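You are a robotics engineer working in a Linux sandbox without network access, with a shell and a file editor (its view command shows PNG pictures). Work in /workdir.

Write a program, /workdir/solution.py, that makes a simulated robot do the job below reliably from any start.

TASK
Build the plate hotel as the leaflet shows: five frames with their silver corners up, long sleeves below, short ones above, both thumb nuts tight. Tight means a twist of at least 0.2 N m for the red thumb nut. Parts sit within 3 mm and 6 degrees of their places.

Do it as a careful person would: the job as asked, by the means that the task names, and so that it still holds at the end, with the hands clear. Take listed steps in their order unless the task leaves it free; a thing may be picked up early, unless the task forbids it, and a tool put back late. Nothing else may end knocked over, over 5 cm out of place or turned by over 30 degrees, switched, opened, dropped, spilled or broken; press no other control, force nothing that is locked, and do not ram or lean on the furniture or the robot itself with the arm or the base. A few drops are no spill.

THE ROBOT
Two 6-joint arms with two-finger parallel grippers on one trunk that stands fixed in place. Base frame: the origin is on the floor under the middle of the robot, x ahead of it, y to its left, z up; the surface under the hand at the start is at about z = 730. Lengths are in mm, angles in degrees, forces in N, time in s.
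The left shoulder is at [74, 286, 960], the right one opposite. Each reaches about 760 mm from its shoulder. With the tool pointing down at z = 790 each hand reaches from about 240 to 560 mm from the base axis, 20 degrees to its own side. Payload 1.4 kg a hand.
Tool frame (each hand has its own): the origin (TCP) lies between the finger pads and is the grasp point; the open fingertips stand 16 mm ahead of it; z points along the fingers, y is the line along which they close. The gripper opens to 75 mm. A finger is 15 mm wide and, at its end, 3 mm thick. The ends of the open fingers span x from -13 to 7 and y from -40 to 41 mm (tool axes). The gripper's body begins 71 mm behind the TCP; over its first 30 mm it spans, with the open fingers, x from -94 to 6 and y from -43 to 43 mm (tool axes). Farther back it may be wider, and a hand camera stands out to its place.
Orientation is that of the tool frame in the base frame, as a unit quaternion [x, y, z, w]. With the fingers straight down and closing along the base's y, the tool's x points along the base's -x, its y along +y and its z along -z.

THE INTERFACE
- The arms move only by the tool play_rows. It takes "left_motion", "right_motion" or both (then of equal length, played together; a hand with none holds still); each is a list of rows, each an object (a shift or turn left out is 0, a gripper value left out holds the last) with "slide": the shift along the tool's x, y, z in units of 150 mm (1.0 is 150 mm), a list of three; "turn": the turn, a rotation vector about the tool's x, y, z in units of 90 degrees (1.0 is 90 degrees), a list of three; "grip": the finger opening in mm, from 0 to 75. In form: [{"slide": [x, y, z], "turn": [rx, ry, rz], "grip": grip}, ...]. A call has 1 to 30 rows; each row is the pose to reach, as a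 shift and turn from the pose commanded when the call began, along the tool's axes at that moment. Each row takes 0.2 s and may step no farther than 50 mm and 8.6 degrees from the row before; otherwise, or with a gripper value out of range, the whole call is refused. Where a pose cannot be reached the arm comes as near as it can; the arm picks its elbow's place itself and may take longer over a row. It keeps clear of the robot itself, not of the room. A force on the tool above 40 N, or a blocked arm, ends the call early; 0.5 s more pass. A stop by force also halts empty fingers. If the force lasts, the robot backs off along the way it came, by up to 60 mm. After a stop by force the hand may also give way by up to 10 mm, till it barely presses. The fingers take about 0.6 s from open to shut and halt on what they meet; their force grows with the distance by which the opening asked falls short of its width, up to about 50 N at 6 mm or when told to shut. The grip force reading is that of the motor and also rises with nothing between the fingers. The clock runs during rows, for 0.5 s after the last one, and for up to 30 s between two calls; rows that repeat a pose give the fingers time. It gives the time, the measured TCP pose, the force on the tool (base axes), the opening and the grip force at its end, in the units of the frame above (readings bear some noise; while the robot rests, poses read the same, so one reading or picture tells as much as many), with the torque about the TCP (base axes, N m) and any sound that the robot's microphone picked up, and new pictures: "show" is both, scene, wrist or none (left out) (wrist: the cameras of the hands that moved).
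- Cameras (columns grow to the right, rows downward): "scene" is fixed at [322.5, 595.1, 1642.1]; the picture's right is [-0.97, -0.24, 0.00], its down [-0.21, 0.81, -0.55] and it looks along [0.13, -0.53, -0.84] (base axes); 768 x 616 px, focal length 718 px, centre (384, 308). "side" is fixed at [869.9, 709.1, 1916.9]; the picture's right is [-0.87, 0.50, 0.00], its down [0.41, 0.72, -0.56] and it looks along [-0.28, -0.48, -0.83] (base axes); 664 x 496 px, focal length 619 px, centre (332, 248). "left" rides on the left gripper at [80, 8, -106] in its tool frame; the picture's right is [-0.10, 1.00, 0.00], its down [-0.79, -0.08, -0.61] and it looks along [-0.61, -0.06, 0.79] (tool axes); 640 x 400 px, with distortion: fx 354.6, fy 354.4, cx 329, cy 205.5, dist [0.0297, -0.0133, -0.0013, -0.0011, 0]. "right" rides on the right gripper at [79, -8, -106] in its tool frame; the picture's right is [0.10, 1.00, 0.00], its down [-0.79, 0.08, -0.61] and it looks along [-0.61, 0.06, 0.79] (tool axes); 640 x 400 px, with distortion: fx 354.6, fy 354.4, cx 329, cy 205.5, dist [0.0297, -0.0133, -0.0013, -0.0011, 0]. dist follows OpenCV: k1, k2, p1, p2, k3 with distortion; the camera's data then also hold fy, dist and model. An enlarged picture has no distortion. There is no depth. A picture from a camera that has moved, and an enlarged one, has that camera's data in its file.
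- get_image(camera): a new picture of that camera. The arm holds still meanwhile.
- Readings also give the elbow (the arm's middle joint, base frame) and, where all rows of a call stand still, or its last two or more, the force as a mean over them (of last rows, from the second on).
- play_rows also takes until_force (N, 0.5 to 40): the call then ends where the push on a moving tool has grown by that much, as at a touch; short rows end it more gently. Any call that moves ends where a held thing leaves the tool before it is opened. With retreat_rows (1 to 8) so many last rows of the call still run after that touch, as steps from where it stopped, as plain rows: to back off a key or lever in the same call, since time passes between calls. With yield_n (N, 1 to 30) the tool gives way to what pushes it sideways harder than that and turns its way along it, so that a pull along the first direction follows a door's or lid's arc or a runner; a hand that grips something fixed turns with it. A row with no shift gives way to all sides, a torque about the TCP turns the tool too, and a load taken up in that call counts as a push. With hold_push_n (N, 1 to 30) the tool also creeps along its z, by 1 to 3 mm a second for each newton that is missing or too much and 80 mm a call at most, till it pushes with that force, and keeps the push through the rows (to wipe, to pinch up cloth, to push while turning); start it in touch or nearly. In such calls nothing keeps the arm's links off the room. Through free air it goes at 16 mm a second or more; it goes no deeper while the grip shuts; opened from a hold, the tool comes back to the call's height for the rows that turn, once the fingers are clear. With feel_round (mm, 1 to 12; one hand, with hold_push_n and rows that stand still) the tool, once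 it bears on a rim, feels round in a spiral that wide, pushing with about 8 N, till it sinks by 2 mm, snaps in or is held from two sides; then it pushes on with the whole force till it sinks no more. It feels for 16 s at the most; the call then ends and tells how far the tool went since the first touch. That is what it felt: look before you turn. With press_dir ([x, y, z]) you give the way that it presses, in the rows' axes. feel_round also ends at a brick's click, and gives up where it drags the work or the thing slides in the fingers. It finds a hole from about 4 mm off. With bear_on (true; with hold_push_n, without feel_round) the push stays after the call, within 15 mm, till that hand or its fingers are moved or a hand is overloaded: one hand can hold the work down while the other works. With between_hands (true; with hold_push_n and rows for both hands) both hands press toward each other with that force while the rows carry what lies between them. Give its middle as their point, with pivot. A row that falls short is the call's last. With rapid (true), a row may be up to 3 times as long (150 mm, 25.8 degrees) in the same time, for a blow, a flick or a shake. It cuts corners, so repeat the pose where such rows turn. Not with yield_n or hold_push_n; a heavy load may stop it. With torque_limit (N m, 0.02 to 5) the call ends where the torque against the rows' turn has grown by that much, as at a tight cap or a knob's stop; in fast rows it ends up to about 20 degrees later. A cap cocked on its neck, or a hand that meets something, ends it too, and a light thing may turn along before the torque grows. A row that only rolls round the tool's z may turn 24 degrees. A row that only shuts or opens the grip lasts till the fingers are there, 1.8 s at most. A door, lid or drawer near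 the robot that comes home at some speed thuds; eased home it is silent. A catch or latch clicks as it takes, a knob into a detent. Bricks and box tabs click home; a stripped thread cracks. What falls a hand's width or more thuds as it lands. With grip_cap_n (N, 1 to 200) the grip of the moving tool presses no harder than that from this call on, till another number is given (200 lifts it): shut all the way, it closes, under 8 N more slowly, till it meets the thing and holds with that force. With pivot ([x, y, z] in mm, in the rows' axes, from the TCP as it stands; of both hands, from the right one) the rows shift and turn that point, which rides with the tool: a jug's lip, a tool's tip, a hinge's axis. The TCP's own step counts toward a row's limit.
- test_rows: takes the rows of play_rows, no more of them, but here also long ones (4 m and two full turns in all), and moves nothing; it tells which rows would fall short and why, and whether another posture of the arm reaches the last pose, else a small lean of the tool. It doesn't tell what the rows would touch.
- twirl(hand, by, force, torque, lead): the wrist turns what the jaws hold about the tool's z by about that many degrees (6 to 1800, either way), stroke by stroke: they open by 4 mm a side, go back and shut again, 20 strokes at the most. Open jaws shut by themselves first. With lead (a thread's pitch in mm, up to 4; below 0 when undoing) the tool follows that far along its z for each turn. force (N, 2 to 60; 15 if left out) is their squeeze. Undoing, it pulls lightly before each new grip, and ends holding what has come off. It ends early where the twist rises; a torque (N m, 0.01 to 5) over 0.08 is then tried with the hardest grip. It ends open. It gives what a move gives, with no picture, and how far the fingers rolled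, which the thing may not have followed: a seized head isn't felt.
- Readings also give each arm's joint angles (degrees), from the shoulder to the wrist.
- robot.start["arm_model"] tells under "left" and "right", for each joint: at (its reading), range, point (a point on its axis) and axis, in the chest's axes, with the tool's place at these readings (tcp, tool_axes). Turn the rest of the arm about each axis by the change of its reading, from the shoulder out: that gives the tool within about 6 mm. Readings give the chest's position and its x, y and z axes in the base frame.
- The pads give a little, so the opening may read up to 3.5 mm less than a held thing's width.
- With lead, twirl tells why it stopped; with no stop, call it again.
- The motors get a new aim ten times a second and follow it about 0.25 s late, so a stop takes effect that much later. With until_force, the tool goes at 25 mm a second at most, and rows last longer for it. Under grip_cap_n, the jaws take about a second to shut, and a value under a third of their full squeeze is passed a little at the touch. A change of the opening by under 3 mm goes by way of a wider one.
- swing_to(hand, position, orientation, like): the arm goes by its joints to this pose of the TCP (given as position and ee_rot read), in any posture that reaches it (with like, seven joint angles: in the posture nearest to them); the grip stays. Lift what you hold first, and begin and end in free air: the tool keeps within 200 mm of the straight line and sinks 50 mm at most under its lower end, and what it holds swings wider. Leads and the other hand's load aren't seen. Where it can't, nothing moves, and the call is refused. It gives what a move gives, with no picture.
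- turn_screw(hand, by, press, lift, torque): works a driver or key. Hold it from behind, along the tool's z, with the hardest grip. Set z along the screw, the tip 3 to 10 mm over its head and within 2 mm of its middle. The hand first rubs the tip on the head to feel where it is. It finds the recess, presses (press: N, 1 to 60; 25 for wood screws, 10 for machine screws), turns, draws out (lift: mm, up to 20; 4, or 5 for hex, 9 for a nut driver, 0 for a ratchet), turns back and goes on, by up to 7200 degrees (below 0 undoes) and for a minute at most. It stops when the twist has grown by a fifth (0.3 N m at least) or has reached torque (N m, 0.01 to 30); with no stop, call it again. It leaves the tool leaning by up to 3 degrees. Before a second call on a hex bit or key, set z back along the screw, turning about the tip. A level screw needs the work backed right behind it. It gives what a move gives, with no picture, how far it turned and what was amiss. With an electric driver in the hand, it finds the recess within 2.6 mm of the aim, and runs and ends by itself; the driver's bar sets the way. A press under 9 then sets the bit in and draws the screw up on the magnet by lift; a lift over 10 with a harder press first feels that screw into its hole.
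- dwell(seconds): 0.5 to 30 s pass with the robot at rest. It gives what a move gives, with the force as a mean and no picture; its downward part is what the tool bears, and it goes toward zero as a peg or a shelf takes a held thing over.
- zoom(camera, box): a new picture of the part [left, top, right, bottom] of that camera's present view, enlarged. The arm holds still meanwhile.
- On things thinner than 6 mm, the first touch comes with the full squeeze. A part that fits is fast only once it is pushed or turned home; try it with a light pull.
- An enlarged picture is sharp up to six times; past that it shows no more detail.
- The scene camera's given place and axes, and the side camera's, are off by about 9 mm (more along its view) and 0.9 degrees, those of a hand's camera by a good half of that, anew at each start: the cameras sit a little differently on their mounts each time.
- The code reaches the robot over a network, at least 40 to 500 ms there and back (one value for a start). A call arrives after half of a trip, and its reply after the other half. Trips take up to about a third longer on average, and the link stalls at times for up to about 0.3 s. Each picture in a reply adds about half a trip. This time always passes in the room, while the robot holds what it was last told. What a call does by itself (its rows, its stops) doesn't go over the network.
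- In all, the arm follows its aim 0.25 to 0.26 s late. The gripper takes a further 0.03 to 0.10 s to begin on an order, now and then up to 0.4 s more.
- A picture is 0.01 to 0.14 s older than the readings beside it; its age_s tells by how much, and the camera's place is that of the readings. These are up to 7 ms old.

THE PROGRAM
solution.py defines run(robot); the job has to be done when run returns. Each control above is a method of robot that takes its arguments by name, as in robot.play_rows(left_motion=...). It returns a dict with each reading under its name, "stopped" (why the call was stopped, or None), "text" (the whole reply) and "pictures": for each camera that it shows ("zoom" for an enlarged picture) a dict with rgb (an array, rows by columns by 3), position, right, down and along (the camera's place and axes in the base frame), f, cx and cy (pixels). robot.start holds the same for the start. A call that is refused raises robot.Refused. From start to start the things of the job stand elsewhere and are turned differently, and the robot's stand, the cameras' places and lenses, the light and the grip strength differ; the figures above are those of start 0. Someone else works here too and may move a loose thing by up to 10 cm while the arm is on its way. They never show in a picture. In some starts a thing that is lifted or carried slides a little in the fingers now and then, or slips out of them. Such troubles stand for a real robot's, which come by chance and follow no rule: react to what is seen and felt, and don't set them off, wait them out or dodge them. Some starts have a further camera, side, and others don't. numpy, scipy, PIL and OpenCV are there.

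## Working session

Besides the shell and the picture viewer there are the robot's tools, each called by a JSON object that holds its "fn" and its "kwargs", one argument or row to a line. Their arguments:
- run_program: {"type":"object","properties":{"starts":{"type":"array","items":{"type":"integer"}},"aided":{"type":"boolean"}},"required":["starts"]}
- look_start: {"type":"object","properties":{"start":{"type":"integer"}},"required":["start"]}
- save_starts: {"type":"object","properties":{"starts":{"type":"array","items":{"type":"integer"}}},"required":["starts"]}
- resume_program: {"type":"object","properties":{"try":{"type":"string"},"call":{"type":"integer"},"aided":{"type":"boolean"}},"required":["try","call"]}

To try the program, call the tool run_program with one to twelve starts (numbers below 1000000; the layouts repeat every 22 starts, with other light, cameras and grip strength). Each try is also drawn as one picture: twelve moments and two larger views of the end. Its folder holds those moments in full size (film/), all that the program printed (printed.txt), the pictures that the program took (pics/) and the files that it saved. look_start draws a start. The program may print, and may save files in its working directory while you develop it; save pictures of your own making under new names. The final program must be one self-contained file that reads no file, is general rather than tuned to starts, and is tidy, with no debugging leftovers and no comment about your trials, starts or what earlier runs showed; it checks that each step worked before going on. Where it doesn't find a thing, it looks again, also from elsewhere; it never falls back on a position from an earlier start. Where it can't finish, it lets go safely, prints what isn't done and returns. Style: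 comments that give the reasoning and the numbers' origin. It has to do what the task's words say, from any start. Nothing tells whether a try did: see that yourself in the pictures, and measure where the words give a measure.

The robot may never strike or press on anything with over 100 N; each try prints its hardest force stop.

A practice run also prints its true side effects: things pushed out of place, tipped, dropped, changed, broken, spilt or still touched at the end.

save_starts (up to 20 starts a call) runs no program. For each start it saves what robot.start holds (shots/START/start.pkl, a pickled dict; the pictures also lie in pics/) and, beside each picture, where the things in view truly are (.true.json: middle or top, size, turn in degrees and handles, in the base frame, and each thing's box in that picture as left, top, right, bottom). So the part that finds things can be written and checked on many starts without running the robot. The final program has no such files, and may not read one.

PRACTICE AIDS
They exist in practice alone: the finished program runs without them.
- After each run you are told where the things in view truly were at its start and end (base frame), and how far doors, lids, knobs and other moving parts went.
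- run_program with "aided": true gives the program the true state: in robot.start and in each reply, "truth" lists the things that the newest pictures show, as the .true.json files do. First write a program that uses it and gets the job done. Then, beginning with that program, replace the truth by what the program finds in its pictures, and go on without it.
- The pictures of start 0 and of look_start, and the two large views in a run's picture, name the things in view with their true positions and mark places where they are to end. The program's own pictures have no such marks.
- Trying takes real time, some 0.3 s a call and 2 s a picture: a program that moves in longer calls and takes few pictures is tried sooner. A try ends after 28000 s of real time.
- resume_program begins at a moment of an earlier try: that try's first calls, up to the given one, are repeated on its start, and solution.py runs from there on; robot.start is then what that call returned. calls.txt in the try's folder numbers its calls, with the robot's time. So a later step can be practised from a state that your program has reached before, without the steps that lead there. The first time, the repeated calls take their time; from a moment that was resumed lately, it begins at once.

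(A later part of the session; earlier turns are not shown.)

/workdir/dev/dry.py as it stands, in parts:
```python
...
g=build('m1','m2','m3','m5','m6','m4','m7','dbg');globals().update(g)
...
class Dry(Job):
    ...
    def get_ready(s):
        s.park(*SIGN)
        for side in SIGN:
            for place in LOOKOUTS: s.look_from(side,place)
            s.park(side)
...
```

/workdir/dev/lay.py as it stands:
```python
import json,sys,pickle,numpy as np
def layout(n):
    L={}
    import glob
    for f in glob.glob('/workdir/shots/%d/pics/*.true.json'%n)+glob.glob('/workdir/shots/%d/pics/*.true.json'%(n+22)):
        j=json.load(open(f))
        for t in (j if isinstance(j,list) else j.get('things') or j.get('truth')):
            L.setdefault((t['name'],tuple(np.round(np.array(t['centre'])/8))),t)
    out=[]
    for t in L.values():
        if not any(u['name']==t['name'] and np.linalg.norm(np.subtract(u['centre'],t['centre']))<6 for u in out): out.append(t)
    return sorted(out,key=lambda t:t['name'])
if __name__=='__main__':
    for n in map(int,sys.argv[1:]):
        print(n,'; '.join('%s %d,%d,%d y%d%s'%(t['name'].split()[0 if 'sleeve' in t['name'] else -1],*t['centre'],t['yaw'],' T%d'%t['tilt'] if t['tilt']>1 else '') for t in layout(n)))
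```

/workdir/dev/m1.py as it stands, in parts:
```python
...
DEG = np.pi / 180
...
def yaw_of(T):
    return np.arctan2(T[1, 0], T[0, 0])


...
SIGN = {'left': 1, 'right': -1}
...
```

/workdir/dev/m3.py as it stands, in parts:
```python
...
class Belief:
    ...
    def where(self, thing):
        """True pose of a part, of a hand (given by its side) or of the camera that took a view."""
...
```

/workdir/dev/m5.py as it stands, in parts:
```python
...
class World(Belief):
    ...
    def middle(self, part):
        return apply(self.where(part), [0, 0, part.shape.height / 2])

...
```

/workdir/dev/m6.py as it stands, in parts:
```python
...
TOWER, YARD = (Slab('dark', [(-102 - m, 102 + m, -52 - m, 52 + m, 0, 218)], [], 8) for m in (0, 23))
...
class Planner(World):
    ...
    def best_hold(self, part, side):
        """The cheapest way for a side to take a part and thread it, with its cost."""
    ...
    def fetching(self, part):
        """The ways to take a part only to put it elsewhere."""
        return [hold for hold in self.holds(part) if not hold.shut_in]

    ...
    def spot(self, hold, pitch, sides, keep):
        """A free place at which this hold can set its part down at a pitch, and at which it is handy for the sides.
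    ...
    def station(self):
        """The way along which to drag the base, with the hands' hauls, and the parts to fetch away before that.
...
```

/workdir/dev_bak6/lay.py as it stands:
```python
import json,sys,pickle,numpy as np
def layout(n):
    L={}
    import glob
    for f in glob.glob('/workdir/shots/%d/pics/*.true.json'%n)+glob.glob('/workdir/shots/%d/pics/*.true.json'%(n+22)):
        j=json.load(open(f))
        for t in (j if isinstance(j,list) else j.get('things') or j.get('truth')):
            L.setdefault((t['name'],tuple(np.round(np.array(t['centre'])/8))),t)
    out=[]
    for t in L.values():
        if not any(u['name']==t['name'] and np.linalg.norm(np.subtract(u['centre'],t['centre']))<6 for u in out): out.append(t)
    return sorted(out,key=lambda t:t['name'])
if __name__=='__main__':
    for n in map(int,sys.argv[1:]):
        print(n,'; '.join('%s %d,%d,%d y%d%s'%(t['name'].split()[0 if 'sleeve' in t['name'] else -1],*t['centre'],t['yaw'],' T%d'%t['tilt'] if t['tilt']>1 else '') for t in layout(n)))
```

```bash
cd /workdir && cat dev/m7.py
```

```text
# ---------------------------------------------------------------- the job

# The leaflet's order, from the base up.
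ORDER = ['frame', 'long', 'long'] * 2 + ['frame', 'short', 'short'] * 2 + ['frame', 'nut', 'nut']
NAMES = {'plate': 'peg plate', 'base': 'base', 'frame': 'frame', 'long': 'long sleeve', 'short': 'short sleeve', 'nut': 'thumb nut'}
# In kg, from how far the arms sag under them.
MASS = {'frame': .25, 'long': .02, 'short': .01, 'nut': .01}
# The force in N with which each hand has to pull for the base to slide, from how far the arms lag.
DRAG = 4.5
# The rods' pitch in mm, and how high a nut's foot is when its thread first bites; both were measured on the kit.
THREAD, BITE = 1.25, ROD_TOP - 5
# The twist in N m at which a nut counts as tight: the 0.2 that is asked for, and the reading's noise on top.
TIGHT = .28
# So many steps may pass without a part being fitted; a mishap counts four.
PATIENCE = 32
# Pad place, azimuth and tilt for the left hand: out of the other's way, and places to look over the table from.
PARKED = (310, 310, 1010), 0, 8
LOOKOUTS = [((400, 250, 900), 10, 5), ((420, 200, 1010), -35, 10), ((380, 330, 860), 25, 15), ((280, 170, 980), -60, -5),
            ((500, 300, 960), 0, 15), ((300, 380, 930), 50, -10), ((560, 200, 930), -60, 25), ((290, 200, 880), -85, 5)]


class Job(Rig):
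    def __init__(self, robot):
        super().__init__(robot)
        if hasattr(self, 'tight'): return  # DEV
        self.tight, self.hold, self.searched = set(), None, False

    # -- looking

    def survey(self, camera, view=None):
        view = view or self.look(camera)
        if camera in SIGN and self.world.held(camera) is None:
            self.world.see_fingers(view)
        seen = self.world.survey(view)
        show(self, view)  # DEV
        return seen

    def posture(self, side, place):
        (x, y, z), azimuth, tilt = place
        return ik(side, tool([x, y * SIGN[side], z], azimuth * SIGN[side] * DEG, tilt * DEG))[0]

    def park(self, *sides):
        for side in sides:
            self.travel(side, self.posture(side, PARKED))

    def look_from(self, side, place):
        q = self.posture(side, place)
        if self.world.clearance(balls(side, q[None], 75), arm=OTHER[side])[0] > 25:
            self.travel(side, q, grip=75)
            self.survey(side)

    def get_ready(self):
        """Find the parts.  Seeing the same ones from several postures also shows how each arm's readings err."""
        world = self.world
        if world.parts: return resumed(self)  # DEV
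        for side in SIGN:
            world.see_fingers(self.views[side])
        for camera in sorted(self.views, key=lambda name: name in SIGN):
            world.survey(self.views[camera])
            show(self, self.views[camera])  # DEV
        self.park(*SIGN)
        for side in SIGN:
            for place in LOOKOUTS[:4]:
                self.look_from(side, place)
            self.park(side)
        for camera in self.views:
            self.survey(camera)

    def search(self, kind):
        """Look for what is missing: on the rods, where a part may have slipped on, then all over the table."""
        world = self.world
        for side in world.due()[:1 if kind == 'frame' else 2] if kind in world.fallen else ():
            if kind in world.missing():
                self.find_on_rod(Part(kind), side, BITE if kind == 'nut' else world.top(side))
        for place, side in product(LOOKOUTS, SIGN):
            if world.missing():
                self.look_from(side, place)
            for camera in set(self.views) - set(SIGN) if world.missing() else ():
                self.survey(camera)
        self.searched = True

    # -- taking and setting down

    def take(self, hold):
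        """Pick a part up, and measure how it sits in the hand."""
        world, part, side, grasp, self.hold = self.world, hold.part, hold.side, hold.grasp, hold
        say('take', part.kind, side, hold.stance[:3, 3], 'cost', hold.cost, 'tilt', np.arccos(-(hold.stance @ grasp.coming)[2, 2]) / DEG, 'width', grasp.width, 'pitch', pitch_of(hold.stance))  # DEV
        self.park(OTHER[side])
        self.travel(side, ik(side, shifted(hold.pose, HOVER * UP))[0], grip=grasp.opening)
        world.loosen(part, 3, .3, 3, .3)
        view = self.look(side)
        if part not in self.survey(side, view):
            world.forget(part)
            raise Mishap('the %s is not where it was' % NAMES[part.kind])
        if part.kind in ('frame', 'nut') and world.turned_over(view, part):
            raise Mishap('the %s lies the other way up' % NAMES[part.kind])
        stance = min(world.stances(part, side), key=lambda T: norm(norm((T - hold.stance)[:3, :3])))
        if norm(stance[:3, 3] - hold.stance[:3, 3]) > 12 or abs(stance - hold.stance)[:3, :3].max() > .2:
            raise Mishap('the %s has been moved' % NAMES[part.kind])
        hold.stance, T = stance, stance @ grasp.coming
        self.go(side, shifted(T, 9 * UP), 20)
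        self.go(side, T, 5)
        # A finger that touches a standing sleeve 4 mm before the other would tip it over.
        if self.trim(side, T, [PAD], 1.2, 3, (.8, .8, 1)) > 3.5:
            raise Mishap('the fingers do not get round the %s' % NAMES[part.kind])
        if not self.shut([side], grasp.width):
            say('  shut', self.arms[side].opening)  # DEV
            raise Mishap('the fingers missed the %s' % NAMES[part.kind])
        say('  shut', self.arms[side].opening, self.reply[side + '_gripper_force'])  # DEV
        # The fingers centre the part between them; along their pads it stays where it stood.
        off = (apply(inv(world.where(side)), apply(T, PAD)) - PAD) * [1, 0, 1]
        world.put(part, world.where(side) @ pose(off) @ inv(grasp.held), self.unsure(part, 1), side)
        self.arms[side].load = MASS[part.kind] * GRAVITY, part.rest[:3, 3]
        self.go(side, shifted(world.where(side), 15 * UP), 8)
        self.go(side, shifted(T, HOVER * UP), 20)
        self.check_hold(side, grasp.width)

    @staticmethod
    def unsure(part, times):
        """Doubt about a held part's pose.  A frame is held by one end, so a small turn moves its middle."""
        return np.array([2.5, 2.5, 1.5, 2] if part.kind == 'frame' else [1.2, 1.2, 2, 2]) * times

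    def check_hold(self, side, width):
        """Look at a held part.  It may have slid, so the search is wider than the doubt about it."""
        world, part = self.world, self.world.held(side)
        view = self.look(side)
        world.loosen(part, *self.unsure(part, .5))
        if self.grips(side, width) and not world.see(view, part).taken:
            world.loosen(part, *self.unsure(part, 3))
            if not world.see(view, part).taken:
                show(self, view)  # DEV
                raise Mishap('the %s is not seen in the hand' % NAMES[part.kind])
        show(self, view)  # DEV
        if not self.grips(side, width):
            raise Mishap('the %s has slipped out' % NAMES[part.kind])
        return view

    def placing(self, side, T):
        """The tool pose that has the held part at T."""
        return T @ inv(self.world.where(self.world.held(side))) @ self.world.where(side)

    def let_go(self, side, opening, T, doubt, holder=None):
        part = self.world.held(side)
        self.arms[side].load = NO_LOAD
        self.grip([side], opening)
        self.world.put(part, T, doubt, holder)

    def set_down(self, side, T, opening):
        self.travel(side, ik(side, self.placing(side, shifted(T, HOVER * UP)))[0])
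        self.go(side, self.placing(side, shifted(T, 7 * UP)), 18)
        self.go(side, self.placing(side, shifted(T, -1.5 * UP)), 3, free=False)
        self.let_go(side, opening, T, (4, .3, 4, .3))
        self.go(side, shifted(self.world.where(side), HOVER * UP), 18)
        self.survey(side)

    def fetch(self, part, sides, keep):
        """Put a part where it is out of the way and easy to take; what hinders that goes first."""
        world = self.world
        for _ in range(3):
            holds = world.fetching(part)
            if not holds or not holds[0].blockers:
                break
            part, sides, keep = holds[0].blockers[0], SIGN, keep + [(Cloud(holds[0].cloud), np.eye(4))]
        # A nut that has fallen over is first stood up, by quarter turns, for whichever hand.
        sides = SIGN if part.kind == 'nut' and world.where(part)[2, 2] < .7 else sides
        for pitch in (0, 90, 270):
            tried = set()
            for hold in holds:
                if not hold.blockers and hold.can_rest(pitch) and (hold.side, hold.grasp) not in tried and len(tried) < 8:
                    tried.add((hold.side, hold.grasp))
                    T = world.spot(hold, pitch, sides, keep)
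                    if T is not None:
                        say('fetch to', T[:3, 3], yaw_of(T) / DEG, pitch)  # DEV
                        self.take(hold)
                        return self.set_down(hold.side, T, hold.grasp.opening)
        raise Mishap('a %s cannot be fetched' % NAMES[part.kind])

    def drag(self, way, hauls):
        """Slide the base to its working place by its rods.  At over 2 kg it is too heavy to lift at full reach."""
        world, base = self.world, self.world.base()
        say('drag', way[0, :3, 3], yaw_of(way[0]) / DEG, way[-1, :3, 3], yaw_of(way[-1]) / DEG, [(h.pad, round(h.tilt / DEG), round(h.aside / DEG)) for h in hauls])  # DEV
        for haul in hauls:
            self.travel(haul.side, ik(haul.side, haul.poses(way[0], 45))[0], grip=40)
            world.loosen(base, 2, 0, 1)
            self.survey(haul.side)
        now = world.where(world.base())
        if abs(now - way[0])[:3, 3].max() > 8 or abs(wrap(yaw_of(now) - yaw_of(way[0]))) > .1:
            raise Mishap('the base has been moved')
        self.together({haul.side: haul.poses(now[None]) for haul in hauls}, 12)
        if not self.shut(SIGN, 2 * ROD_RADIUS, 30):
            raise Mishap('the fingers missed a rod')
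        # The arms are soft, so each is led by the force that its rod takes, and each leg starts from where they got to.
        for goal in way[[2, 4, 6, 8, 8]]:
            turn = wrap(yaw_of(goal) - yaw_of(now))
            moves = [((goal - now) @ haul.pad)[:3] for haul in hauls]
            if norm(moves).max() > 7:
                for haul, move in zip(hauls, moves):
                    self.arms[haul.side].load = -DRAG * move / norm(moves).max(), PAD
                self.together({haul.side: haul.poses(sweep(now, goal, turn)[1:]) for haul in hauls}, 9, free=False)
                a, b = (apply(world.where(haul.side), PALM) for haul in sorted(hauls, key=lambda haul: haul.pad[0]))
                now = flat(*(a + b)[:2] / 2, np.arctan2(*(b - a)[1::-1]))
                world.put(base, now, (5, .1, 3, .05))
                say('  dragged', (goal - now)[:3, 3], wrap(yaw_of(goal) - yaw_of(now)) / DEG, a, b)  # DEV
        for arm in self.arms.values():
            arm.load = NO_LOAD
        self.together({haul.side: haul.poses(now[None]) for haul in hauls}, 9, free=False)
        self.grip(SIGN, 40)
        self.together({haul.side: haul.poses(now[None], 45) for haul in hauls}, 15)
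        for side in SIGN:
            self.survey(side)

    # -- threading

    def measure_at_rod(self, side, width, points):
        """Measure the held part against the rods, from its own hand and, across that, from the other.

        Tells whether the other hand's enlarged picture showed the part with a rod."""
        world, part, base, other = self.world, self.world.held(side), self.world.base(), OTHER[side]
        served = SIGN if part.kind == 'frame' else [side]
        world.loosen(base, .7, 0, .3)
        view = self.check_hold(side, width)
        world.see(view, base)
        world.see_rod(view, base, world.end(side), max(world.top(side), ROD_TOP - 70))
        show(self, view, 'rod')  # DEV
        view = self.look(other)
        world.see(view, base)
        world.see(view, part)
        show(self, view, 'obs')  # DEV
        view = self.zoom(other, points, 15)
        seen = world.see(view, part).taken
        rods = [world.see_rod(view, base, world.end(s), max(world.top(s), ROD_TOP - 70)).taken for s in served]
        show(self, view, 'zoom')  # DEV
        return seen and any(rods)

    def thread(self, side, grasp):
        """Put the held part on its rod, or a frame on both, and follow it down as far as the hand can."""
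        world, part, other = self.world, self.world.held(side), OTHER[side]
        kind, holes = part.kind, np.array([(SPAN, 0, 0), (-SPAN, 0, 0)] if part.kind == 'frame' else [(0., 0, 0)])
        held = lambda: inv(world.where(part)) @ world.where(side)
        cost, azimuth = world.threading(kind, side, held(), grasp.width)
        if cost == np.inf:
            raise Mishap('the %s sits badly in the hand' % NAMES[kind])
        at = lambda foot: world.seat(kind, side, foot, azimuth) @ held()
        over_tip = lambda: apply(world.where(part), holes)[:, 2].max() - TABLE - ROD_TOP
        tips = apply(world.seat(kind, side, ROD_TOP, azimuth), holes)
        points = np.concatenate([tips + h * UP for h in (-30, -10, 8)] + [
            apply(world.seat(kind, side, ROD_TOP + 6, azimuth), part.shape.marks)])

        def lined_up():
            """Measure and trim in turn.  The chamfers catch a rod from 2.5 mm off; half of that is left for the measuring."""
            for _ in range(4):
                if not self.measure_at_rod(side, grasp.width, points):
                    return False
                before = apply(world.where(part), holes)
                left = self.trim(side, at(ROD_TOP + 6), apply(inv(held()), holes), .7, 4)
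                say('  left', left, 'moved', norm(apply(world.where(part), holes) - before).max())  # DEV
                if left < 1.3 and norm(apply(world.where(part), holes) - before).max() < 5:
                    break
            return left < 2.5

        self.travel(side, ik(side, at(ROD_TOP + 24))[0])
        for _ in range(4):
            self.travel(other, world.viewpoint(other, points, ik(side, at(ROD_TOP + 6))[0]), grip=75)
            self.go(side, at(ROD_TOP + 7), 8)
            if lined_up():
                # A part that has missed stops on the rod's tip.  A nut drops only 5 mm before its thread bites.
                self.sink(side, over_tip() + (7 if kind == 'nut' else 11))
                say('  sunk', -over_tip(), self.arms[side].lag() / DEG)  # DEV
                if over_tip() < (-3 if kind == 'nut' else -5.5):
                    break
            self.go(side, shifted(world.where(side), (18 - over_tip()) * UP), 8, free=False)
            self.take_charge(side)
            world.distrust(other)
        else:
            raise Mishap('the %s does not go on its rod' % NAMES[kind])
        opening, grip, seat = grasp.width + 14, held(), BITE if kind == 'nut' else world.top(side)
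        if kind == 'nut':
            # A first turn, with a light push, starts the thread, so that the nut can't wobble when it is let go.
            start, azimuth = azimuth, min(azimuth, max(world.stroke(side, grip)[1], azimuth - 60 * DEG))
            self.shut([side], grasp.width, 20)
            self.turn(side, grip, BITE - 3, start, azimuth, free=False)
        else:
            foot = world.depth(side, grip, kind, azimuth, opening)
            self.go(side, at(foot), 12, free=False)
            say('  down to', foot, 'seat', seat, world.where(part)[2, 3] - TABLE, self.arms[side].strain() / DEG)  # DEV
        self.let_go(side, opening, world.seat(kind, side, seat), (.4, .3, .2, .3), world.base())
        self.go(side, world.seat(kind, side, ROD_TOP + 12 + 8 * (kind == 'nut'), azimuth) @ grip, 20, free=False)
        if self.find_on_rod(part, side, seat) is None:
            raise Mishap('the %s is not seen on its seat' % NAMES[kind])

    def find_on_rod(self, part, side, foot):
        """Look for a part on a side's rod with its foot about so high.  Gives the height found, or None and loses it."""
        world = self.world
        world.put(part, world.seat(part.kind, side, foot), (.4, 1.5, .2, .3), world.base())
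        for camera in (OTHER[side], side):
            points = apply(world.where(part), part.shape.marks)
            self.travel(camera, world.viewpoint(camera, points, world.joints(OTHER[camera])), grip=75)
            world.loosen(world.base(), 1, 0, .5)
            view = self.look(camera)
            world.see(view, world.base())
            seen = world.see(view, part, .55).taken
            show(self, view, 'confirm')  # DEV
            if seen:
                say('  found at', world.where(part)[2, 3] - TABLE, foot)  # DEV
                return world.where(part)[2, 3] - TABLE
            world.distrust(camera)
        world.lose(part)
        return None

    # -- the nuts

    def turn(self, side, held, foot, a, b, **options):
        """Swing a hand round its rod from one azimuth to another, as if it held a nut with its foot so high."""
        azimuths = np.linspace(a, b, int(abs(b - a) / (7.5 * DEG)) + 2)[1:]
        self.follow({side: ik(side, self.world.seat('nut', side, foot, azimuths) @ held)[0]}, **options)

    def screw(self, nut, side):
        """Turn a nut down stroke by stroke, till the pads slip on it at a twist that is high enough.

        twirl would need the tool upright over the rod, which is out of reach."""
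        world, seat, width = self.world, self.world.top(side) - nut.shape.height, 2 * nut.shape.radius
        held = max((holding((0, 0, 13.5), 0, tilt * DEG) for tilt in (30, 38, 22, 46)),
                   key=lambda held: round(np.ptp(world.stroke(side, held)), 3))
        first, last = world.stroke(side, held)
        if first - last < 30 * DEG:
            raise Mishap('the %s hand has no room to turn its nut' % side)
        middle, foot = min(first, last + 55 * DEG), max(world.where(nut)[2, 3] - TABLE, seat)
        say('screw', side, first / DEG, last / DEG, foot, np.arccos(-held[2, 2]) / DEG)  # DEV
        self.park(OTHER[side])
        self.travel(side, ik(side, world.seat('nut', side, foot + 28, middle) @ held)[0], grip=width + 15)
        world.loosen(world.base(), 1, 0, .5)
        view = self.look(side)
        self.survey(side, view)
        if not world.see(view, nut, .5).taken and self.find_on_rod(nut, side, foot) is None:
            raise Mishap('the thumb nut is not on its rod')
        self.travel(side, ik(side, world.seat('nut', side, foot + 28, middle) @ held)[0], grip=width + 15)
        self.go(side, world.seat('nut', side, foot, middle) @ held, 10)
        # The joints' friction shows in the torque that is read, so a stroke with open fingers gives its zero.
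        self.turn(side, held, foot, middle, last)
        zero, squeeze, twists = self.reply[side + '_wrist_torque'][2], 38, [0]
        while min(twists[-2:]) < TIGHT:
            if len(twists) > 60:
                raise Mishap('the thumb nut does not get tight')
            # Long strokes with a light grip run it down.  Near its seat they are short and the grip is firm:
            # the pads slip at about 0.011 N m for each newton, which keeps the thread from being stripped.
            start = first if foot > seat else middle
            self.turn(side, held, foot, last, start)
            if not self.shut([side], width, 20 if foot > seat else squeeze):
                raise Mishap('the fingers missed the thumb nut')
            self.turn(side, held, foot - .5, start, last, free=False)
            twists.append(self.reply[side + '_wrist_torque'][2] - zero)
            say('  turned', foot, self.arms[side].opening, self.reply[side + '_gripper_force'], untwist(inv(world.seat('nut', side, foot, last)) @ world.where(side) @ inv(held)) / np.repeat([1, DEG], 3), 'twist', twists[-1], zero)  # DEV
            squeeze += 6 * (foot <= seat and TIGHT / 2 < twists[-1] < TIGHT)
            # The pads give and creep, so the nut follows only nine tenths of a stroke.
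            foot = max(foot - .9 * THREAD * (start - last) / (2 * np.pi), seat)
            world.put(nut, world.seat('nut', side, foot), (.3, 1, 0, .3), world.base())
            self.grip([side], width + 15)
        self.turn(side, held, foot, last, middle)
        self.go(side, shifted(world.where(side), 30 * UP), 15)
        found = self.find_on_rod(nut, side, seat)
        if found is None or found > seat + 2.5:
            raise Mishap('the thumb nut is not seen down on the frame')
        self.tight.add(side)

    # -- the whole

    def step(self):
        """Do the next thing: tighten a nut, look for what is missing, make room, move the base, fetch a part or fit one."""
        world, self.hold = self.world, None
        self.survey('scene')
        for side in SIGN:
            # Rows are shifts from the last command, so an error in that would stay; each step starts afresh.
            self.arms[side].astray = True
            for part in world.threaded(side):
                if part.kind == 'nut' and side not in self.tight:
                    return self.screw(part, side)
        kind = ORDER[len(world.stack())]
        lacking = [NAMES[needed] for needed in (*SINGLE, kind) if not world.loose(needed)]
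        if world.missing() and not self.searched:
            return self.search(kind)
        if lacking:
            raise Mishap('no %s is to be found' % lacking[0])
        way, hauls, chores = world.station()
        keep = [(YARD, T) for T in (way[::2] if hauls else way[:1])]
        if chores:
            return self.fetch(chores[0], SIGN, keep)
        if hauls:
            return self.drag(way, hauls)
        best = {(part, side): world.best_hold(part, side) for part in world.loose(kind) for side in SIGN}
        # Of parts that come in pairs, each arm takes first what the other could not use.
        worth = lambda part, side: (min(best[part, side][0], 200) + norm(world.middle(part) - root(side)) / 50
                                    - (kind != 'frame') * min(best[part, OTHER[side]][0], 200) / 3)
        part, side = min(product(world.loose(kind), world.due()), key=lambda pair: worth(*pair))
        hold = best[part, side][1]
        if hold is None:
            return self.fetch(part, [side], keep)
        if hold.blockers:
            return self.fetch(hold.blockers[0], SIGN, keep + [(Cloud(hold.cloud), np.eye(4))])
        self.take(hold)
        self.thread(side, hold.grasp)

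    def recover(self):
        """Get both hands free and empty: a part that is still held goes back to where it was taken."""
        world = self.world
        for side, arm in self.arms.items():
            if world.held(side) and arm.opening < 9:
                world.lose(world.held(side))
            if not world.held(side):
                arm.load = NO_LOAD
            self.take_charge(side)
            if not world.held(side) and arm.opening < 50:
                self.grip([side], arm.opening + 18)
        for side, arm in self.arms.items():
            part = world.held(side)
            if part:
                skin = spread(part.shape.skin, world.where(part)[None])
                low = TABLE + ROD_TOP + 15 - skin[..., 2].min()
                if low > 0 and gap(skin, TOWER, world.where(world.base()))[0] < 1:
                    self.go(side, shifted(world.where(side), low * UP), 12, free=False)
                self.set_down(side, self.hold.stance, arm.opening + 18)
        self.park(*SIGN)

    def attempt(self, action):
        """Whether an action went without a mishap."""
        try:
            action()
            return True
        except (Mishap, self.robot.Refused) as mishap:
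            print('At %.0f s: %s.' % (self.reply['t'], mishap))
            say('MISHAP', mishap)  # DEV
            self.world.failed_holds += [self.hold] if self.hold and action == self.step else []
            self.searched = False
            return False

    def lower(self, side):
        """Bring what a hand holds straight down till it rests on something."""
        world = self.world
        part = world.held(side)
        height = apply(world.where(part), part.shape.skin)[:, 2].min() - TABLE
        self.go(side, shifted(world.where(side), -height * UP), 10, free=False, until_force=15)

    def build(self):
        progress = lambda: len(self.world.stack()) + len(self.tight)
        fine, patience = self.attempt(self.get_ready), PATIENCE
        while len(self.tight) < 2 and patience > 0:
            keep_state(self, fine)  # DEV
            before = progress()
            fine = self.attempt(self.step if fine else self.recover)
            patience -= 1 if fine else 4
            if progress() > before:
                patience, self.world.failed_views = PATIENCE, []
        if not self.attempt(self.recover):
            for side in SIGN:
                if self.world.held(side):
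                    self.attempt(lambda: self.lower(side))
                    self.attempt(lambda: self.grip([side], 75))
                    self.world.lose(self.world.held(side))
            self.attempt(self.recover)

    def report(self):
        undone = ['%s (part %d of %d) not fitted' % (NAMES[kind], i + 1, len(ORDER))
                  for i, kind in enumerate(ORDER) if i >= len(self.world.stack())]
        undone += ['%s thumb nut not tight' % side for side in SIGN if side not in self.tight]
        print('Not done: %s.' % '; '.join(undone) if undone else 'The plate hotel is built and both thumb nuts are tight.')


def run(robot):
    job = Job(counted(robot))  # DEV
    try:  # DEV
        job.build()  # DEV
        job.report()  # DEV
    except SystemExit:  # DEV
        pass  # DEV
    finally:  # DEV
        finish(job)  # DEV
    return  # DEV
    job = Job(robot)
    job.build()
    job.report()
```

```bash
cd /workdir && cat dev/dbg.py dev/dry.py dev/x1.py mk.sh dev/ed.py
```

```text
import pickle,time,os
np.set_printoptions(precision=2,suppress=True,linewidth=220,legacy='1.25')
LOG=[];NPIC=[0];FITS=[];TRUTH=[];NOW=[0];T0=time.process_time()
OUT=[None]
def say(*a):
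    if OUT[0] is None: OUT[0]=open('say.txt','w')
    print('%6.1f'%NOW[0],*[round(float(x),2) if isinstance(x,(float,np.floating)) else x for x in a],file=OUT[0],flush=True)
def log(rig):
    NOW[0]=rig.reply['t']
    LOG.append(dict(t=rig.reply['t'],stopped=rig.reply['stopped'],**{s:dict(q=a.q,cmd=a.command,way=a.way,lead=a.lead(a.q),open=a.opening,load=a.load,moved=a.moved,F=rig.reply[s+'_ft_force'],M=rig.reply[s+'_wrist_torque']) for s,a in rig.arms.items()}))
    txt=rig.reply['text']
    for w in ('thud','crack','click','short','Sound','sound'):
        if w in txt: say('  TEXT',txt[max(0,txt.find(w)-60):txt.find(w)+140].replace('\n',' | '));break
def finish(job):
    pickle.dump(LOG,open('log.pkl','wb'));say('END cpu',time.process_time()-T0);print('stack',len(job.world.stack()),'tight',job.tight,'t',job.reply['t'])
KIND={'hotel base':'base','plate frame':'frame','long sleeve':'long','short sleeve':'short','red thumb nut':'nut'}
HALFH={'base':107,'frame':9,'long':20,'short':12,'nut':8,'plate':3}
def show(rig,view,name=''):
    B=rig.world
    txt=' '.join('%s%s%.2f/%.2f'%('rod' if isinstance(f,RodFit) else p.kind[:2],'' if f.taken else '!',f.good,f.share) for p,f in FITS if f.share>.15 and (name or p.holder in SIGN or not f.taken))
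    draw(B,view,view.camera+name)
    if TRUTH and (name or view.camera in SIGN):
        for k,e,t in compare(B,TRUTH,True)[0]:
            if e is not None and (k=='base' or t['centre'][2]>775): txt+=' |%s %s'%(k,e)
    say('    pic',NPIC[0],view.camera,name,txt)
def draw(B,view,name=None,hulls=False,save=True):
    im=cv2.resize((255*(view.rgb/255.)**.7).astype(np.uint8),None,fx=2,fy=2,interpolation=cv2.INTER_CUBIC)
    if hulls: im[cv2.resize(np.uint8(np.isfinite(B.depths(view,[]))),None,fx=2,fy=2)>0,0]=200
    for p,f in FITS:
        if not hasattr(f,'trace'): continue
        uv=f.trace.uv if hasattr(f,'rod') else view.px(apply(f.T,f.trace.X))
        for u,m in zip(uv,f.met): cv2.circle(im,tuple(int(v) for v in (u*2+.5)*16),16,((0,255,0) if f.taken else (255,160,0)) if m else (255,0,0),-1,cv2.LINE_AA,4)
        cv2.putText(im,'%s %.2f/%.2f'%(p.kind[:2],f.good,f.share),tuple(int(v) for v in uv.mean(0)*2+[12,-12]),0,.5,(255,0,255),1,cv2.LINE_AA)
    FITS.clear()
    if save: NPIC[0]+=1;cv2.imwrite('d%03d_%s.jpg'%(NPIC[0],name or view.camera),im[...,::-1],[cv2.IMWRITE_JPEG_QUALITY,75])
    return im
def compare(B,truth,held=False):
    """match parts to truth; returns text"""
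    out=[];left=[p for p in B.parts if not held or p.kind=='base' or p.holder in SIGN]
    for t in truth:
        k=KIND.get(t['name']);L=[p for p in left if p.kind==k]
        d=lambda p:apply(B.where(p),[0,0,HALFH[k]])-t['centre']
        p=min(L,key=lambda p:norm(d(p))) if L else None
        if p is None or norm(d(p))>(15 if held else 40): out.append((k,None,t));continue
        left.remove(p);T=B.where(p)
        out.append((k,np.r_[d(p),wrap(yaw_of(T)/DEG-t['yaw'],180) if k in('frame','base') else np.arccos(abs(T[2,2]))/DEG-t['tilt']],t))
    return out,[p for p in left if p.kind!='plate']

import sys,types,copy
CALLS=[0]
class counted:
    def __init__(s,r): s.r=r
    def __getattr__(s,n):
        v=getattr(s.r,n)
        if n in('start','Refused'): return v
        def f(**k):
            CALLS[0]+=1;return v(**k)
        return f
def as_module():
    m=types.ModuleType('sol');m.__dict__.update(globals());sys.modules['sol']=m
    for c in list(globals().values()):
        if isinstance(c,type) and c.__name__ in('Arm','Planner','Part','View','Slab','Barrel','Hold','Grasp'): c.__module__='sol'
def keep_state(job,fine):
    if job.robot.__class__.__name__!='counted': return
    as_module();d={k:v for k,v in vars(job).items() if k not in('robot','reply')}
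    d['views']={k:copy.copy(v) for k,v in job.views.items()}
    for v in d['views'].values(): v.rgb,v.mixes=None,{}
    say('STATE',CALLS[0],len(job.world.stack()),fine)
    pickle.dump((d,CALLS[0],fine),open('state_%d.pkl'%CALLS[0],'wb'))
    if os.path.exists('/workdir/dev/stop') or os.path.exists('stop'): raise SystemExit
def restore(job):
    if not job.reply['t']>0: return False
    as_module();d,CALLS[0],job.was_fine=pickle.load(open(open('/workdir/dev/resume.txt').read().strip(),'rb'));vars(job).update(d)
    for p in job.world.parts: p.shape=SHAPES[p.kind]
    return True
def resumed(job):
    if os.path.exists('/workdir/dev/hook.py'): exec(open('/workdir/dev/hook.py').read(),globals());hook(job)
    if not job.was_fine: job.recover()
"""offline dry run: perfect arms, perfect belief"""
from env import *
import io,contextlib
g=build('m1','m2','m3','m5','m6','m4','m7','dbg');globals().update(g)
from lay import layout
g['show']=lambda *a:None
PLATE=[(409,30),(410,30),(410,30),(360,-70),(460,-20),(409,30),(360,30),(409,30),(410,30),(310,30),(409,-20),(360,-20),(409,30),(410,-70),(409,30),(409,30),(410,30),(360,-20),(360,30),(409,-70),(409,-20),(310,30)]
class F: taken=True
class Dry(Job):
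    def __init__(s,n,seed=0):
        st=start(n)
        class R: start=st;Refused=KeyboardInterrupt
        super().__init__(R);w=s.world;s.rows=0;s.ev=[];s.worst=99;w.turned_over=lambda *a:False;s.tw=0
        w.see=w.see_rod=lambda *a,**k:F;w.see_fingers=lambda v:F;w.survey=lambda v:list(w.parts);w.slack=lambda side,q:0*q
        w.put(Part('plate'),flat(*PLATE[n%22],np.pi/2),(0,));rng=np.random.default_rng(seed)
        L=layout(n%22);mv=rng.integers(len(L)) if seed else -1
        for i,t in enumerate(L):
            k=KIND[t['name']];c=np.array(t['centre'],float)
            R_=about(2,t['yaw']*DEG)
            if t['tilt']>45: R_=about(2,LY[n%22]*DEG)@about(1,np.pi/2)
            if k=='nut' and NUT: rng2=np.random.default_rng(n+i+NUT[0]);pit=rng2.choice([90,180]);R_=about(2,rng2.uniform(0,7))@about(1,pit*DEG);c[2]+=5.6*(pit==90);s.ev.append('[nut%d]'%pit)
            p=Part(k);w.put(p,pose(c-R_[:,2]*HALFH[k],R_),(0,))
            if i==mv: moved=p
        s.ready=False
        if seed:
            for _ in range(200):
                a=rng.uniform(0,7);T=shifted(w.where(moved),rng.uniform(50,100)*np.array([np.cos(a),np.sin(a),0]));T[2,3]-=w.floor(w.middle(moved))-TABLE if moved.kind!='base' else 0
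                if w.on_table(apply(T,moved.shape.skin),15).all() and all(gap(spread(moved.shape.skin,T[None]),TOWER if o.kind=='base' else o.shape,w.where(o))[0]>12 and (moved.kind!='base' or gap(spread(o.shape.skin,w.where(o)[None]),TOWER,T)[0]>12) for o in w.parts if o is not moved) and min(bearing(x,T[:3,3])[0] for x in SIGN)<max(690,min(bearing(x,w.where(moved)[:3,3])[0] for x in SIGN)):
                    w.put(moved,T,(0,));s.ev.append('[%s>%d,%d]'%(moved.kind,*T[:2,3]));break
    def get_ready(s):
        s.park(*SIGN)
        for side in SIGN:
            for place in LOOKOUTS: s.look_from(side,place)
            s.park(side)
    def attempt(s,a):
        ok=super().attempt(a)
        if not ok:
            s.ev.append('!')
            if s.ev.count('!')>4: raise SystemExit
        return ok
    def turn(s,side,held,foot,a,b,**o):
        super().turn(side,held,foot,a,b,**o);s.reply={**s.reply,side+'_wrist_torque':[0,0,.4*(s.arms[side].opening<30 and foot<202.1)]}
    def screw(s,nut,side): s.width=27.2;super().screw(nut,side)
    def take_charge(s,side): s.arms[side].astray=False
    def look(s,c): return s.views[c]
    def zoom(s,c,*a): return s.views[c]
    def follow(s,paths,grip=None,free=True,**o):
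        for side,p in paths.items():
            p=np.array(p);s.rows+=len(p)+4
            if (p<LOW).any() or (p>HIGH).any(): say('LIMIT',side,(p.min(0)/DEG,p.max(0)/DEG));s.ev.append('LIMIT')
            s.arms[side].q=s.arms[side].command=p[-1]
            if grip is not None: s.arms[side].opening=grip
        NOW[0]=s.rows*.2
    def grip(s,sides,opening,**o):
        for side in sides: s.arms[side].opening=opening or s.width
    def nudge(s,side,step): s.arms[side].q=s.arms[side].q+step
    def take(s,h): s.width=h.grasp.width;s.ev.append('%s%s%d'%(h.side[0].upper(),h.part.kind[0],round(np.arccos(-(h.stance@h.grasp.coming)[2,2])/DEG)));super().take(h)
    def set_down(s,*a): s.ev[-1]='('+s.ev[-1]+')';super().set_down(*a)
    def drag(s,way,h): T=way[-1];s.width=8;s.ev.append('BASE%d,%d,%d@%d,%d'%(*T[:2,3],yaw_of(T)/DEG,h[0].pad[2],h[1].pad[2]));super().drag(way,h)
NUT=[int(os.environ['NUT'])] if 'NUT' in os.environ else []
LY={0:0,1:0,6:0,12:0}
def lying_yaws():
    for n in LY:
        s=start(n+22 if n==12 else n);arms={k:Arm(k,s) for k in SIGN};B=World(arms);V={k:View(k,p) for k,p in s['pictures'].items()}
        for k in SIGN: B.mounts[k]=inv(arms[k].read_pose)@V[k].given;B.see_fingers(V[k])
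        for k in ('scene','side','left','right'):
            if k in V: B.survey(V[k])
        print(n,[(p.kind,np.arctan2(*B.where(p)[1::-1,2])/DEG) for p in B.parts if abs(B.where(p)[2,2])<.7])
if __name__=='__main__':
    if sys.argv[1]=='y': lying_yaws();sys.exit()
    for a in sys.argv[1:]:
        n,seed=(list(map(int,a.split(':')))+[0])[:2];g['OUT'][0]=open('/tmp/dry_%s.txt'%a,'w');t0=time.time();j=Dry(n,seed);buf=io.StringIO()
        try:
            with contextlib.redirect_stdout(buf): j.build()
        except SystemExit: pass
        print(a,'OK' if len(j.tight)==2 else 'FAIL',' '.join(set(l.split(':')[1] for l in buf.getvalue().splitlines())),'%ds cpu%d'%(j.rows*.2,time.time()-t0),' '.join(j.ev),flush=True)
from dry import *
import traceback
n=sys.argv[1];n,seed=(list(map(int,n.split(':')))+[0])[:2]
g['OUT'][0]=open('/tmp/x1.txt','w');j=Dry(n,seed)
def att(a):
    a();return True
j.attempt=att
try: j.build()
except Mishap as e:
    traceback.print_exc(limit=-4)
    tb=sys.exc_info()[2]
    while tb.tb_next: tb=tb.tb_next
    L=tb.tb_frame.f_locals;w=j.world
    if 'stops' in L:
        print('ends',L['ends']/DEG,'least',L['least'],'tips',L['tips'],[len(s) for s in L['stops']])
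        for k in (0,1):
            print(k,[(fk(L['side'],q)[:3,3].round(),round(L['shortfall'](tuple(L['ends'][k]),tuple(q)),2)) for q in L['stops'][k]][:12])
        print(sorted(round(max(L['shortfall'](tuple(p[i]),tuple(p[i+1])) for i in range(3)),2) for p in L['paths'][:300])[:5])
    else:
        print(L['part'].kind,w.middle(L['part']),L['sides'],len(L['holds']))
        for h in L['holds'][:10]: print(h.side,round(h.cost),round(h.grasp.tilt/DEG),round(yaw_of(h.stance)/DEG),[(b.kind,w.middle(b)) for b in h.blockers])
        H=w.holds(L['part']);print('all',[(h.side[0],round(h.grasp.tilt/DEG),round(yaw_of(h.stance)/DEG),round(gap(h.cloud[None],TOWER,w.where(w.base()))[0])) for h in H][:30])
#!/bin/bash
cd /workdir/dev; for n in "$@"; do cat $n.py; done > ../solution.py; python3 -m py_compile ../solution.py; date
def sub(f,*pairs):
    s=open('/workdir/dev/'+f).read()
    for a,b in zip(pairs[::2],pairs[1::2]):
        assert s.count(a)==1,(f,s.count(a),a)
        s=s.replace(a,b)
    open('/workdir/dev/'+f,'w').write(s)
def between(f,a,b,new):
    s=open('/workdir/dev/'+f).read()
    assert s.count(a)==1,(f,s.count(a),a)
    i=s.index(a);j=s.index(b,i+1) if b else len(s)
    open('/workdir/dev/'+f,'w').write(s[:i]+new+s[j:])
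```

```bash
cd /workdir/dev && export OMP_NUM_THREADS=1 && (python3 x1.py 0 2>&1 | tail -40; cat /tmp/x1.txt | tail; python3 lay.py 0) & (cd /workdir/dev; python3 x1.py 5 2>&1 | tail -20); wait
```

```text
Traceback (most recent call last):
  File "m7.py", line 450, in build
    fine = self.attempt(self.step if fine else self.recover)
  File "/workdir/dev/x1.py", line 6, in att
    a();return True
    ~^^
  File "m7.py", line 388, in step
    return self.fetch(chores[0], SIGN, keep)
           ~~~~~~~~~~^^^^^^^^^^^^^^^^^^^^^^^
  File "m7.py", line 178, in fetch
    raise Mishap('a %s cannot be fetched' % NAMES[part.kind])
Mishap: a frame cannot be fetched
frame [ 490. -168.  736.] {'left': 1, 'right': -1} 109
right 6 34 -95 []
right 7 40 -95 []
right 7 34 85 []
right 7 40 85 []
right 7 28 -95 []
right 8 28 85 []
right 9 22 -95 []
left 9 40 85 []
right 9 45 -95 []
right 9 22 85 []
all [('r', 34, -95, 30), ('r', 40, -95, 30), ('r', 34, 85, 30), ('r', 40, 85, 30), ('r', 28, -95, 30), ('r', 28, 85, 23), ('r', 22, -95, 30), ('l', 40, 85, 30), ('r', 45, -95, 30), ('r', 22, 85, 5), ('l', 34, 85, 30), ('r', 45, 85, 30), ('l', 45, 85, 30), ('r', 34, 85, 30), ('r', 50, -95, 30), ('r', 28, 85, 30), ('r', 34, -95, 30), ('r', 22, 85, 30), ('r', 28, -95, 30), ('r', 40, 85, 30), ('r', 50, 85, 30), ('r', 22, -95, 30), ('l', 50, 85, 30), ('l', 40, 85, 30), ('l', 45, 85, 30), ('l', 28, 85, 30), ('l', 50, 85, 30), ('r', 34, 85, 30), ('r', 28, 85, 30), ('r', 34, 85, 30)]
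 454.8    trim [0. 0. 0.] [ 0.  0. -0.]
 454.8   shut 47 0.1
 466.6    trim [-0. -0. -1. -0.  0. -1.] [-0.  0. -0.]
 466.6   left 0.4 moved 0.0
 466.6    sink short -0.29 [ 0.   -1.1   0.7   2.03  0.2  -0.64]
 466.6    sink short -0.29 [ 0.   -1.1   0.7   2.03  0.2  -0.64]
 466.6   sunk 11.11 [ 0.   -1.1   0.7   2.03  0.2  -0.64]
 468.4   down to 190.5 seat 190.0 190.5 [ 0.  0.  0.  0.  0. -0.]
 471.8   found at 190.0 190.0
 471.8 station 0 [524.  30.] -90.0 25.18 best 25.18 stay 25.18 []
0 base 638,54,837 y76; long 474,42,739 y89 T90; long 417,16,756 y-110; long 387,-194,750 y87; long 534,-347,750 y-47; frame 684,301,739 y-90; frame 721,-195,739 y27; frame 526,324,739 y-70; frame 490,-168,739 y85; frame 383,280,739 y-90; nut 440,-314,738 y-56; nut 381,-139,738 y159; short 297,244,742 y-33; short 350,-211,742 y166; short 325,42,742 y-148; short 327,-4,742 y162
  File "/workdir/dev/x1.py", line 6, in att
    a();return True
    ~^^
  File "m7.py", line 402, in step
    self.thread(side, hold.grasp)
    ~~~~~~~~~~~^^^^^^^^^^^^^^^^^^
  File "m7.py", line 289, in thread
    self.go(side, world.seat(kind, side, ROD_TOP + 12 + 8 * (kind == 'nut'), azimuth) @ grip, 20, free=False)
    ~~~~~~~^^^^^^^^^^^^^^^^^^^^^^^^^^^^^^^^^^^^^^^^^^^^^^^^^^^^^^^^^^^^^^^^^^^^^^^^^^^^^^^^^^^^^^^^^^^^^^^^^^
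  File "m4.py", line 83, in go
    raise Mishap('the %s hand cannot reach so far' % side)
Mishap: the right hand cannot reach so far

During handling of the above exception, another exception occurred:

Traceback (most recent call last):
  File "/workdir/dev/x1.py", line 20, in <module>
    print(L['part'].kind,w.middle(L['part']),L['sides'],len(L['holds']))
          ~^^^^^^^^
KeyError: "local variable ''part'' is not defined"
```

```bash
cd /workdir/dev && export OMP_NUM_THREADS=1 && cat > x3.py <<'EOF'
from dry import *
g['OUT'][0]=open('/tmp/x3.txt','w');j=Dry(0,0);w=j.world
j.get_ready()
way,hauls,chores=w.station()
print(way[-1,:3,3],yaw_of(way[-1])/DEG,[(p.kind,w.middle(p)) for p in chores])
keep=[(YARD,T) for T in way[::2]]
part=chores[0];H=w.fetching(part)
oh=w.handy
def handy(p,s):
    r=[w.best_hold(p,x)[0] for x in s];print('   ',w.where(p)[:2,3],yaw_of(w.where(p))/DEG,r);return False
w.handy=handy
print(w.spot(H[0],0,SIGN,keep))
EOF
python3 x3.py; diff <(sed -n '/def spot/,/def station/p' ../dev_bak6/m6.py) <(sed -n '/def spot/,/def station/p' m6.py)
```

```text
[524.   0. 730.] 90.0 [('frame', array([ 490., -168.,  736.])), ('long', array([474.,  42., 739.]))]
    [ 500. -220.] -149.99999999999997 [inf, inf]
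    [ 540. -240.] -120.00000000000001 [inf, inf]
    [ 500. -240.] -45.000000000000014 [inf, inf]
    [ 440. -300.] -90.00000000000001 [inf, inf]
    [ 440. -320.] -120.00000000000001 [inf, inf]
    [ 540. -240.] -75.00000000000003 [inf, inf]
    [ 520. -220.] -30.00000000000003 [inf, inf]
    [ 520. -360.] -135.0 [inf, inf]
    [ 540. -340.] -120.00000000000001 [inf, inf]
    [ 360. -340.] -90.00000000000001 [inf, inf]
    [ 420. -320.] -165.0 [inf, inf]
    [ 540. -340.] -90.00000000000001 [inf, inf]
    [ 500. -240.] -14.999999999999995 [inf, inf]
    [ 540. -240.] -45.000000000000014 [inf, inf]
    [ 580. -280.] -59.99999999999999 [inf, inf]
    [ 560. -260.] -45.000000000000014 [inf, inf]
    [ 620. -360.] -135.0 [inf, inf]
None
1,2c1,2
<     def spot(self, hold, sides, keep):
<         """A free place for a part at which this hold can set it down, and from which one of the sides can thread it.
---
>     def spot(self, hold, pitch, sides, keep):
>         """A free place at which this hold can set its part down at a pitch, and at which it is handy for the sides.
5,7c5,6
<         part, side = hold.part, hold.side
<         middle = hold.stance @ [0, 0, part.shape.height / 2, 1]
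<         rise = part.shape.radius if self.lying(part) else part.shape.height / 2
---
>         part, side, lying = hold.part, hold.side, pitch % 180
>         rise = part.shape.radius if lying else part.shape.height / 2
9,10c8,9
<         poses = pose(grid[self.on_table(grid, 25), None], about(2, np.arange(24) * 15 * DEG)) @ shifted(hold.stance, -middle[:3])
<         poses = poses.reshape(-1, 4, 4)
---
>         poses = pose(grid[self.on_table(grid, 25), None], about(2, np.arange(24) * 15 * DEG) @ about(1, pitch * DEG))
>         poses = poses.reshape(-1, 4, 4) @ pose(-part.shape.height / 2 * UP)
11a11
>         cost += self.postures(side, pose(HOVER * UP) @ poses @ hold.grasp.held)[1] / 4
15c15
<             axis = poses[:, :2, 2 if self.lying(part) else 1]
---
>             axis = poses[:, :2, 2 if lying else 1]
17c17
<             cost += (abs(distance - 420) / 5 + askew / 3 * (self.lying(part) or part.kind == 'frame')) / len(sides)
---
>             cost += (abs(distance - 420) / 5 + askew / 3 * bool(lying or part.kind == 'frame')) / len(sides)
25a26
>         # Places that differ little from one that has been tried are passed over.
26a28
>         axis = 0 if part.kind == 'frame' else 2
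29c31
<                 if len(tried) < 30 and not any(abs(T - old).max() < 1 and abs(T - old)[:3, :3].max() < .5 for old in tried):
---
>                 if len(tried) < 30 and not any(norm((T - old)[:3, 3]) < 25 and norm((T - old)[:3, axis]) < .3 for old in tried):
31c33
<                     if min(self.best_hold(part, served)[0] for served in sides) < 90:
---
>                     if self.handy(part, sides):
```

```bash
cd /workdir/dev && diff <(sed -n '/def threading/,/def spot/p' ../dev_bak6/m6.py) <(sed -n '/def threading/,/def spot/p' m6.py); sed -n '/def fetch/,/def drag/p' ../dev_bak6/m7.py; grep -n "station" -A12 ../dev_bak6/m7.py | head -60
```

```text
7,9d6
<         if kind == 'nut':
<             stroke = np.ptp(self.stroke(side, held))
<             cost += 25 / stroke ** 2 if stroke > 50 * DEG else np.inf
16c13,14
<         bad = (cost > 25) | (self.clearance(balls(side, q, 44), but=self.stack()) < 4)
---
>         nuts = [p for p in self.stack() if p.kind == 'nut']
>         bad = (cost > 25) | (self.clearance(balls(side, q, 44), but=nuts) < 4)
41c39,45
<     def spot(self, hold, sides, keep):
---
>     def handy(self, part, sides):
>         """Whether one of the sides can take a part and thread it, or any hand can stand a lying nut up."""
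>         if part.kind == 'nut' and self.where(part)[2, 2] < .7:
>             return any(hold.can_rest(0) and hold.cost < 60 for hold in self.fetching(part))
>         return min(self.best_hold(part, side)[0] for side in sides) < 90
> 
>     def spot(self, hold, pitch, sides, keep):
    def fetch(self, part, sides, keep):
        """Put a part where it is out of the way and easy to take; what hinders that goes first."""
        world = self.world
        for _ in range(3):
            holds = world.fetching(part)
            if not holds or not holds[0].blockers:
                break
            part, sides, keep = holds[0].blockers[0], SIGN, keep + [(Cloud(holds[0].cloud), np.eye(4))]
        tried = set()
        for hold in holds:
            if not hold.blockers and (hold.side, hold.grasp) not in tried and len(tried) < 8:
                tried.add((hold.side, hold.grasp))
                T = world.spot(hold, sides, keep)
                if T is not None:
                    say('fetch to', T[:3, 3], yaw_of(T) / DEG)  # DEV
                    self.take(hold)
                    return self.set_down(hold.side, T, hold.grasp.opening)
        raise Mishap('a %s cannot be fetched' % NAMES[part.kind])

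    def drag(self, way, hauls):
309:        way, hauls, chores = world.station()
310-        keep = [(YARD, T) for T in (way[::2] if hauls else way[:1])]
311-        if chores:
312-            return self.fetch(chores[0], SIGN, keep)
313-        if hauls:
314-            return self.drag(way, hauls)
315-        sides = [side for side in SIGN if world.top(side) <= world.top(OTHER[side])]
316-        best = {(part, side): world.best_hold(part, side) for part in world.loose(kind) for side in SIGN}
317-        # Of parts that come in pairs, each arm takes first what the other could not use.
318-        worth = lambda part, side: (min(best[part, side][0], 200) + norm(world.middle(part) - root(side)) / 50
319-                                    - (kind != 'frame') * min(best[part, OTHER[side]][0], 200) / 3)
320-        part, side = min(((part, side) for part in world.loose(kind) for side in sides), key=lambda pair: worth(*pair))
321-        hold = best[part, side][1]
```

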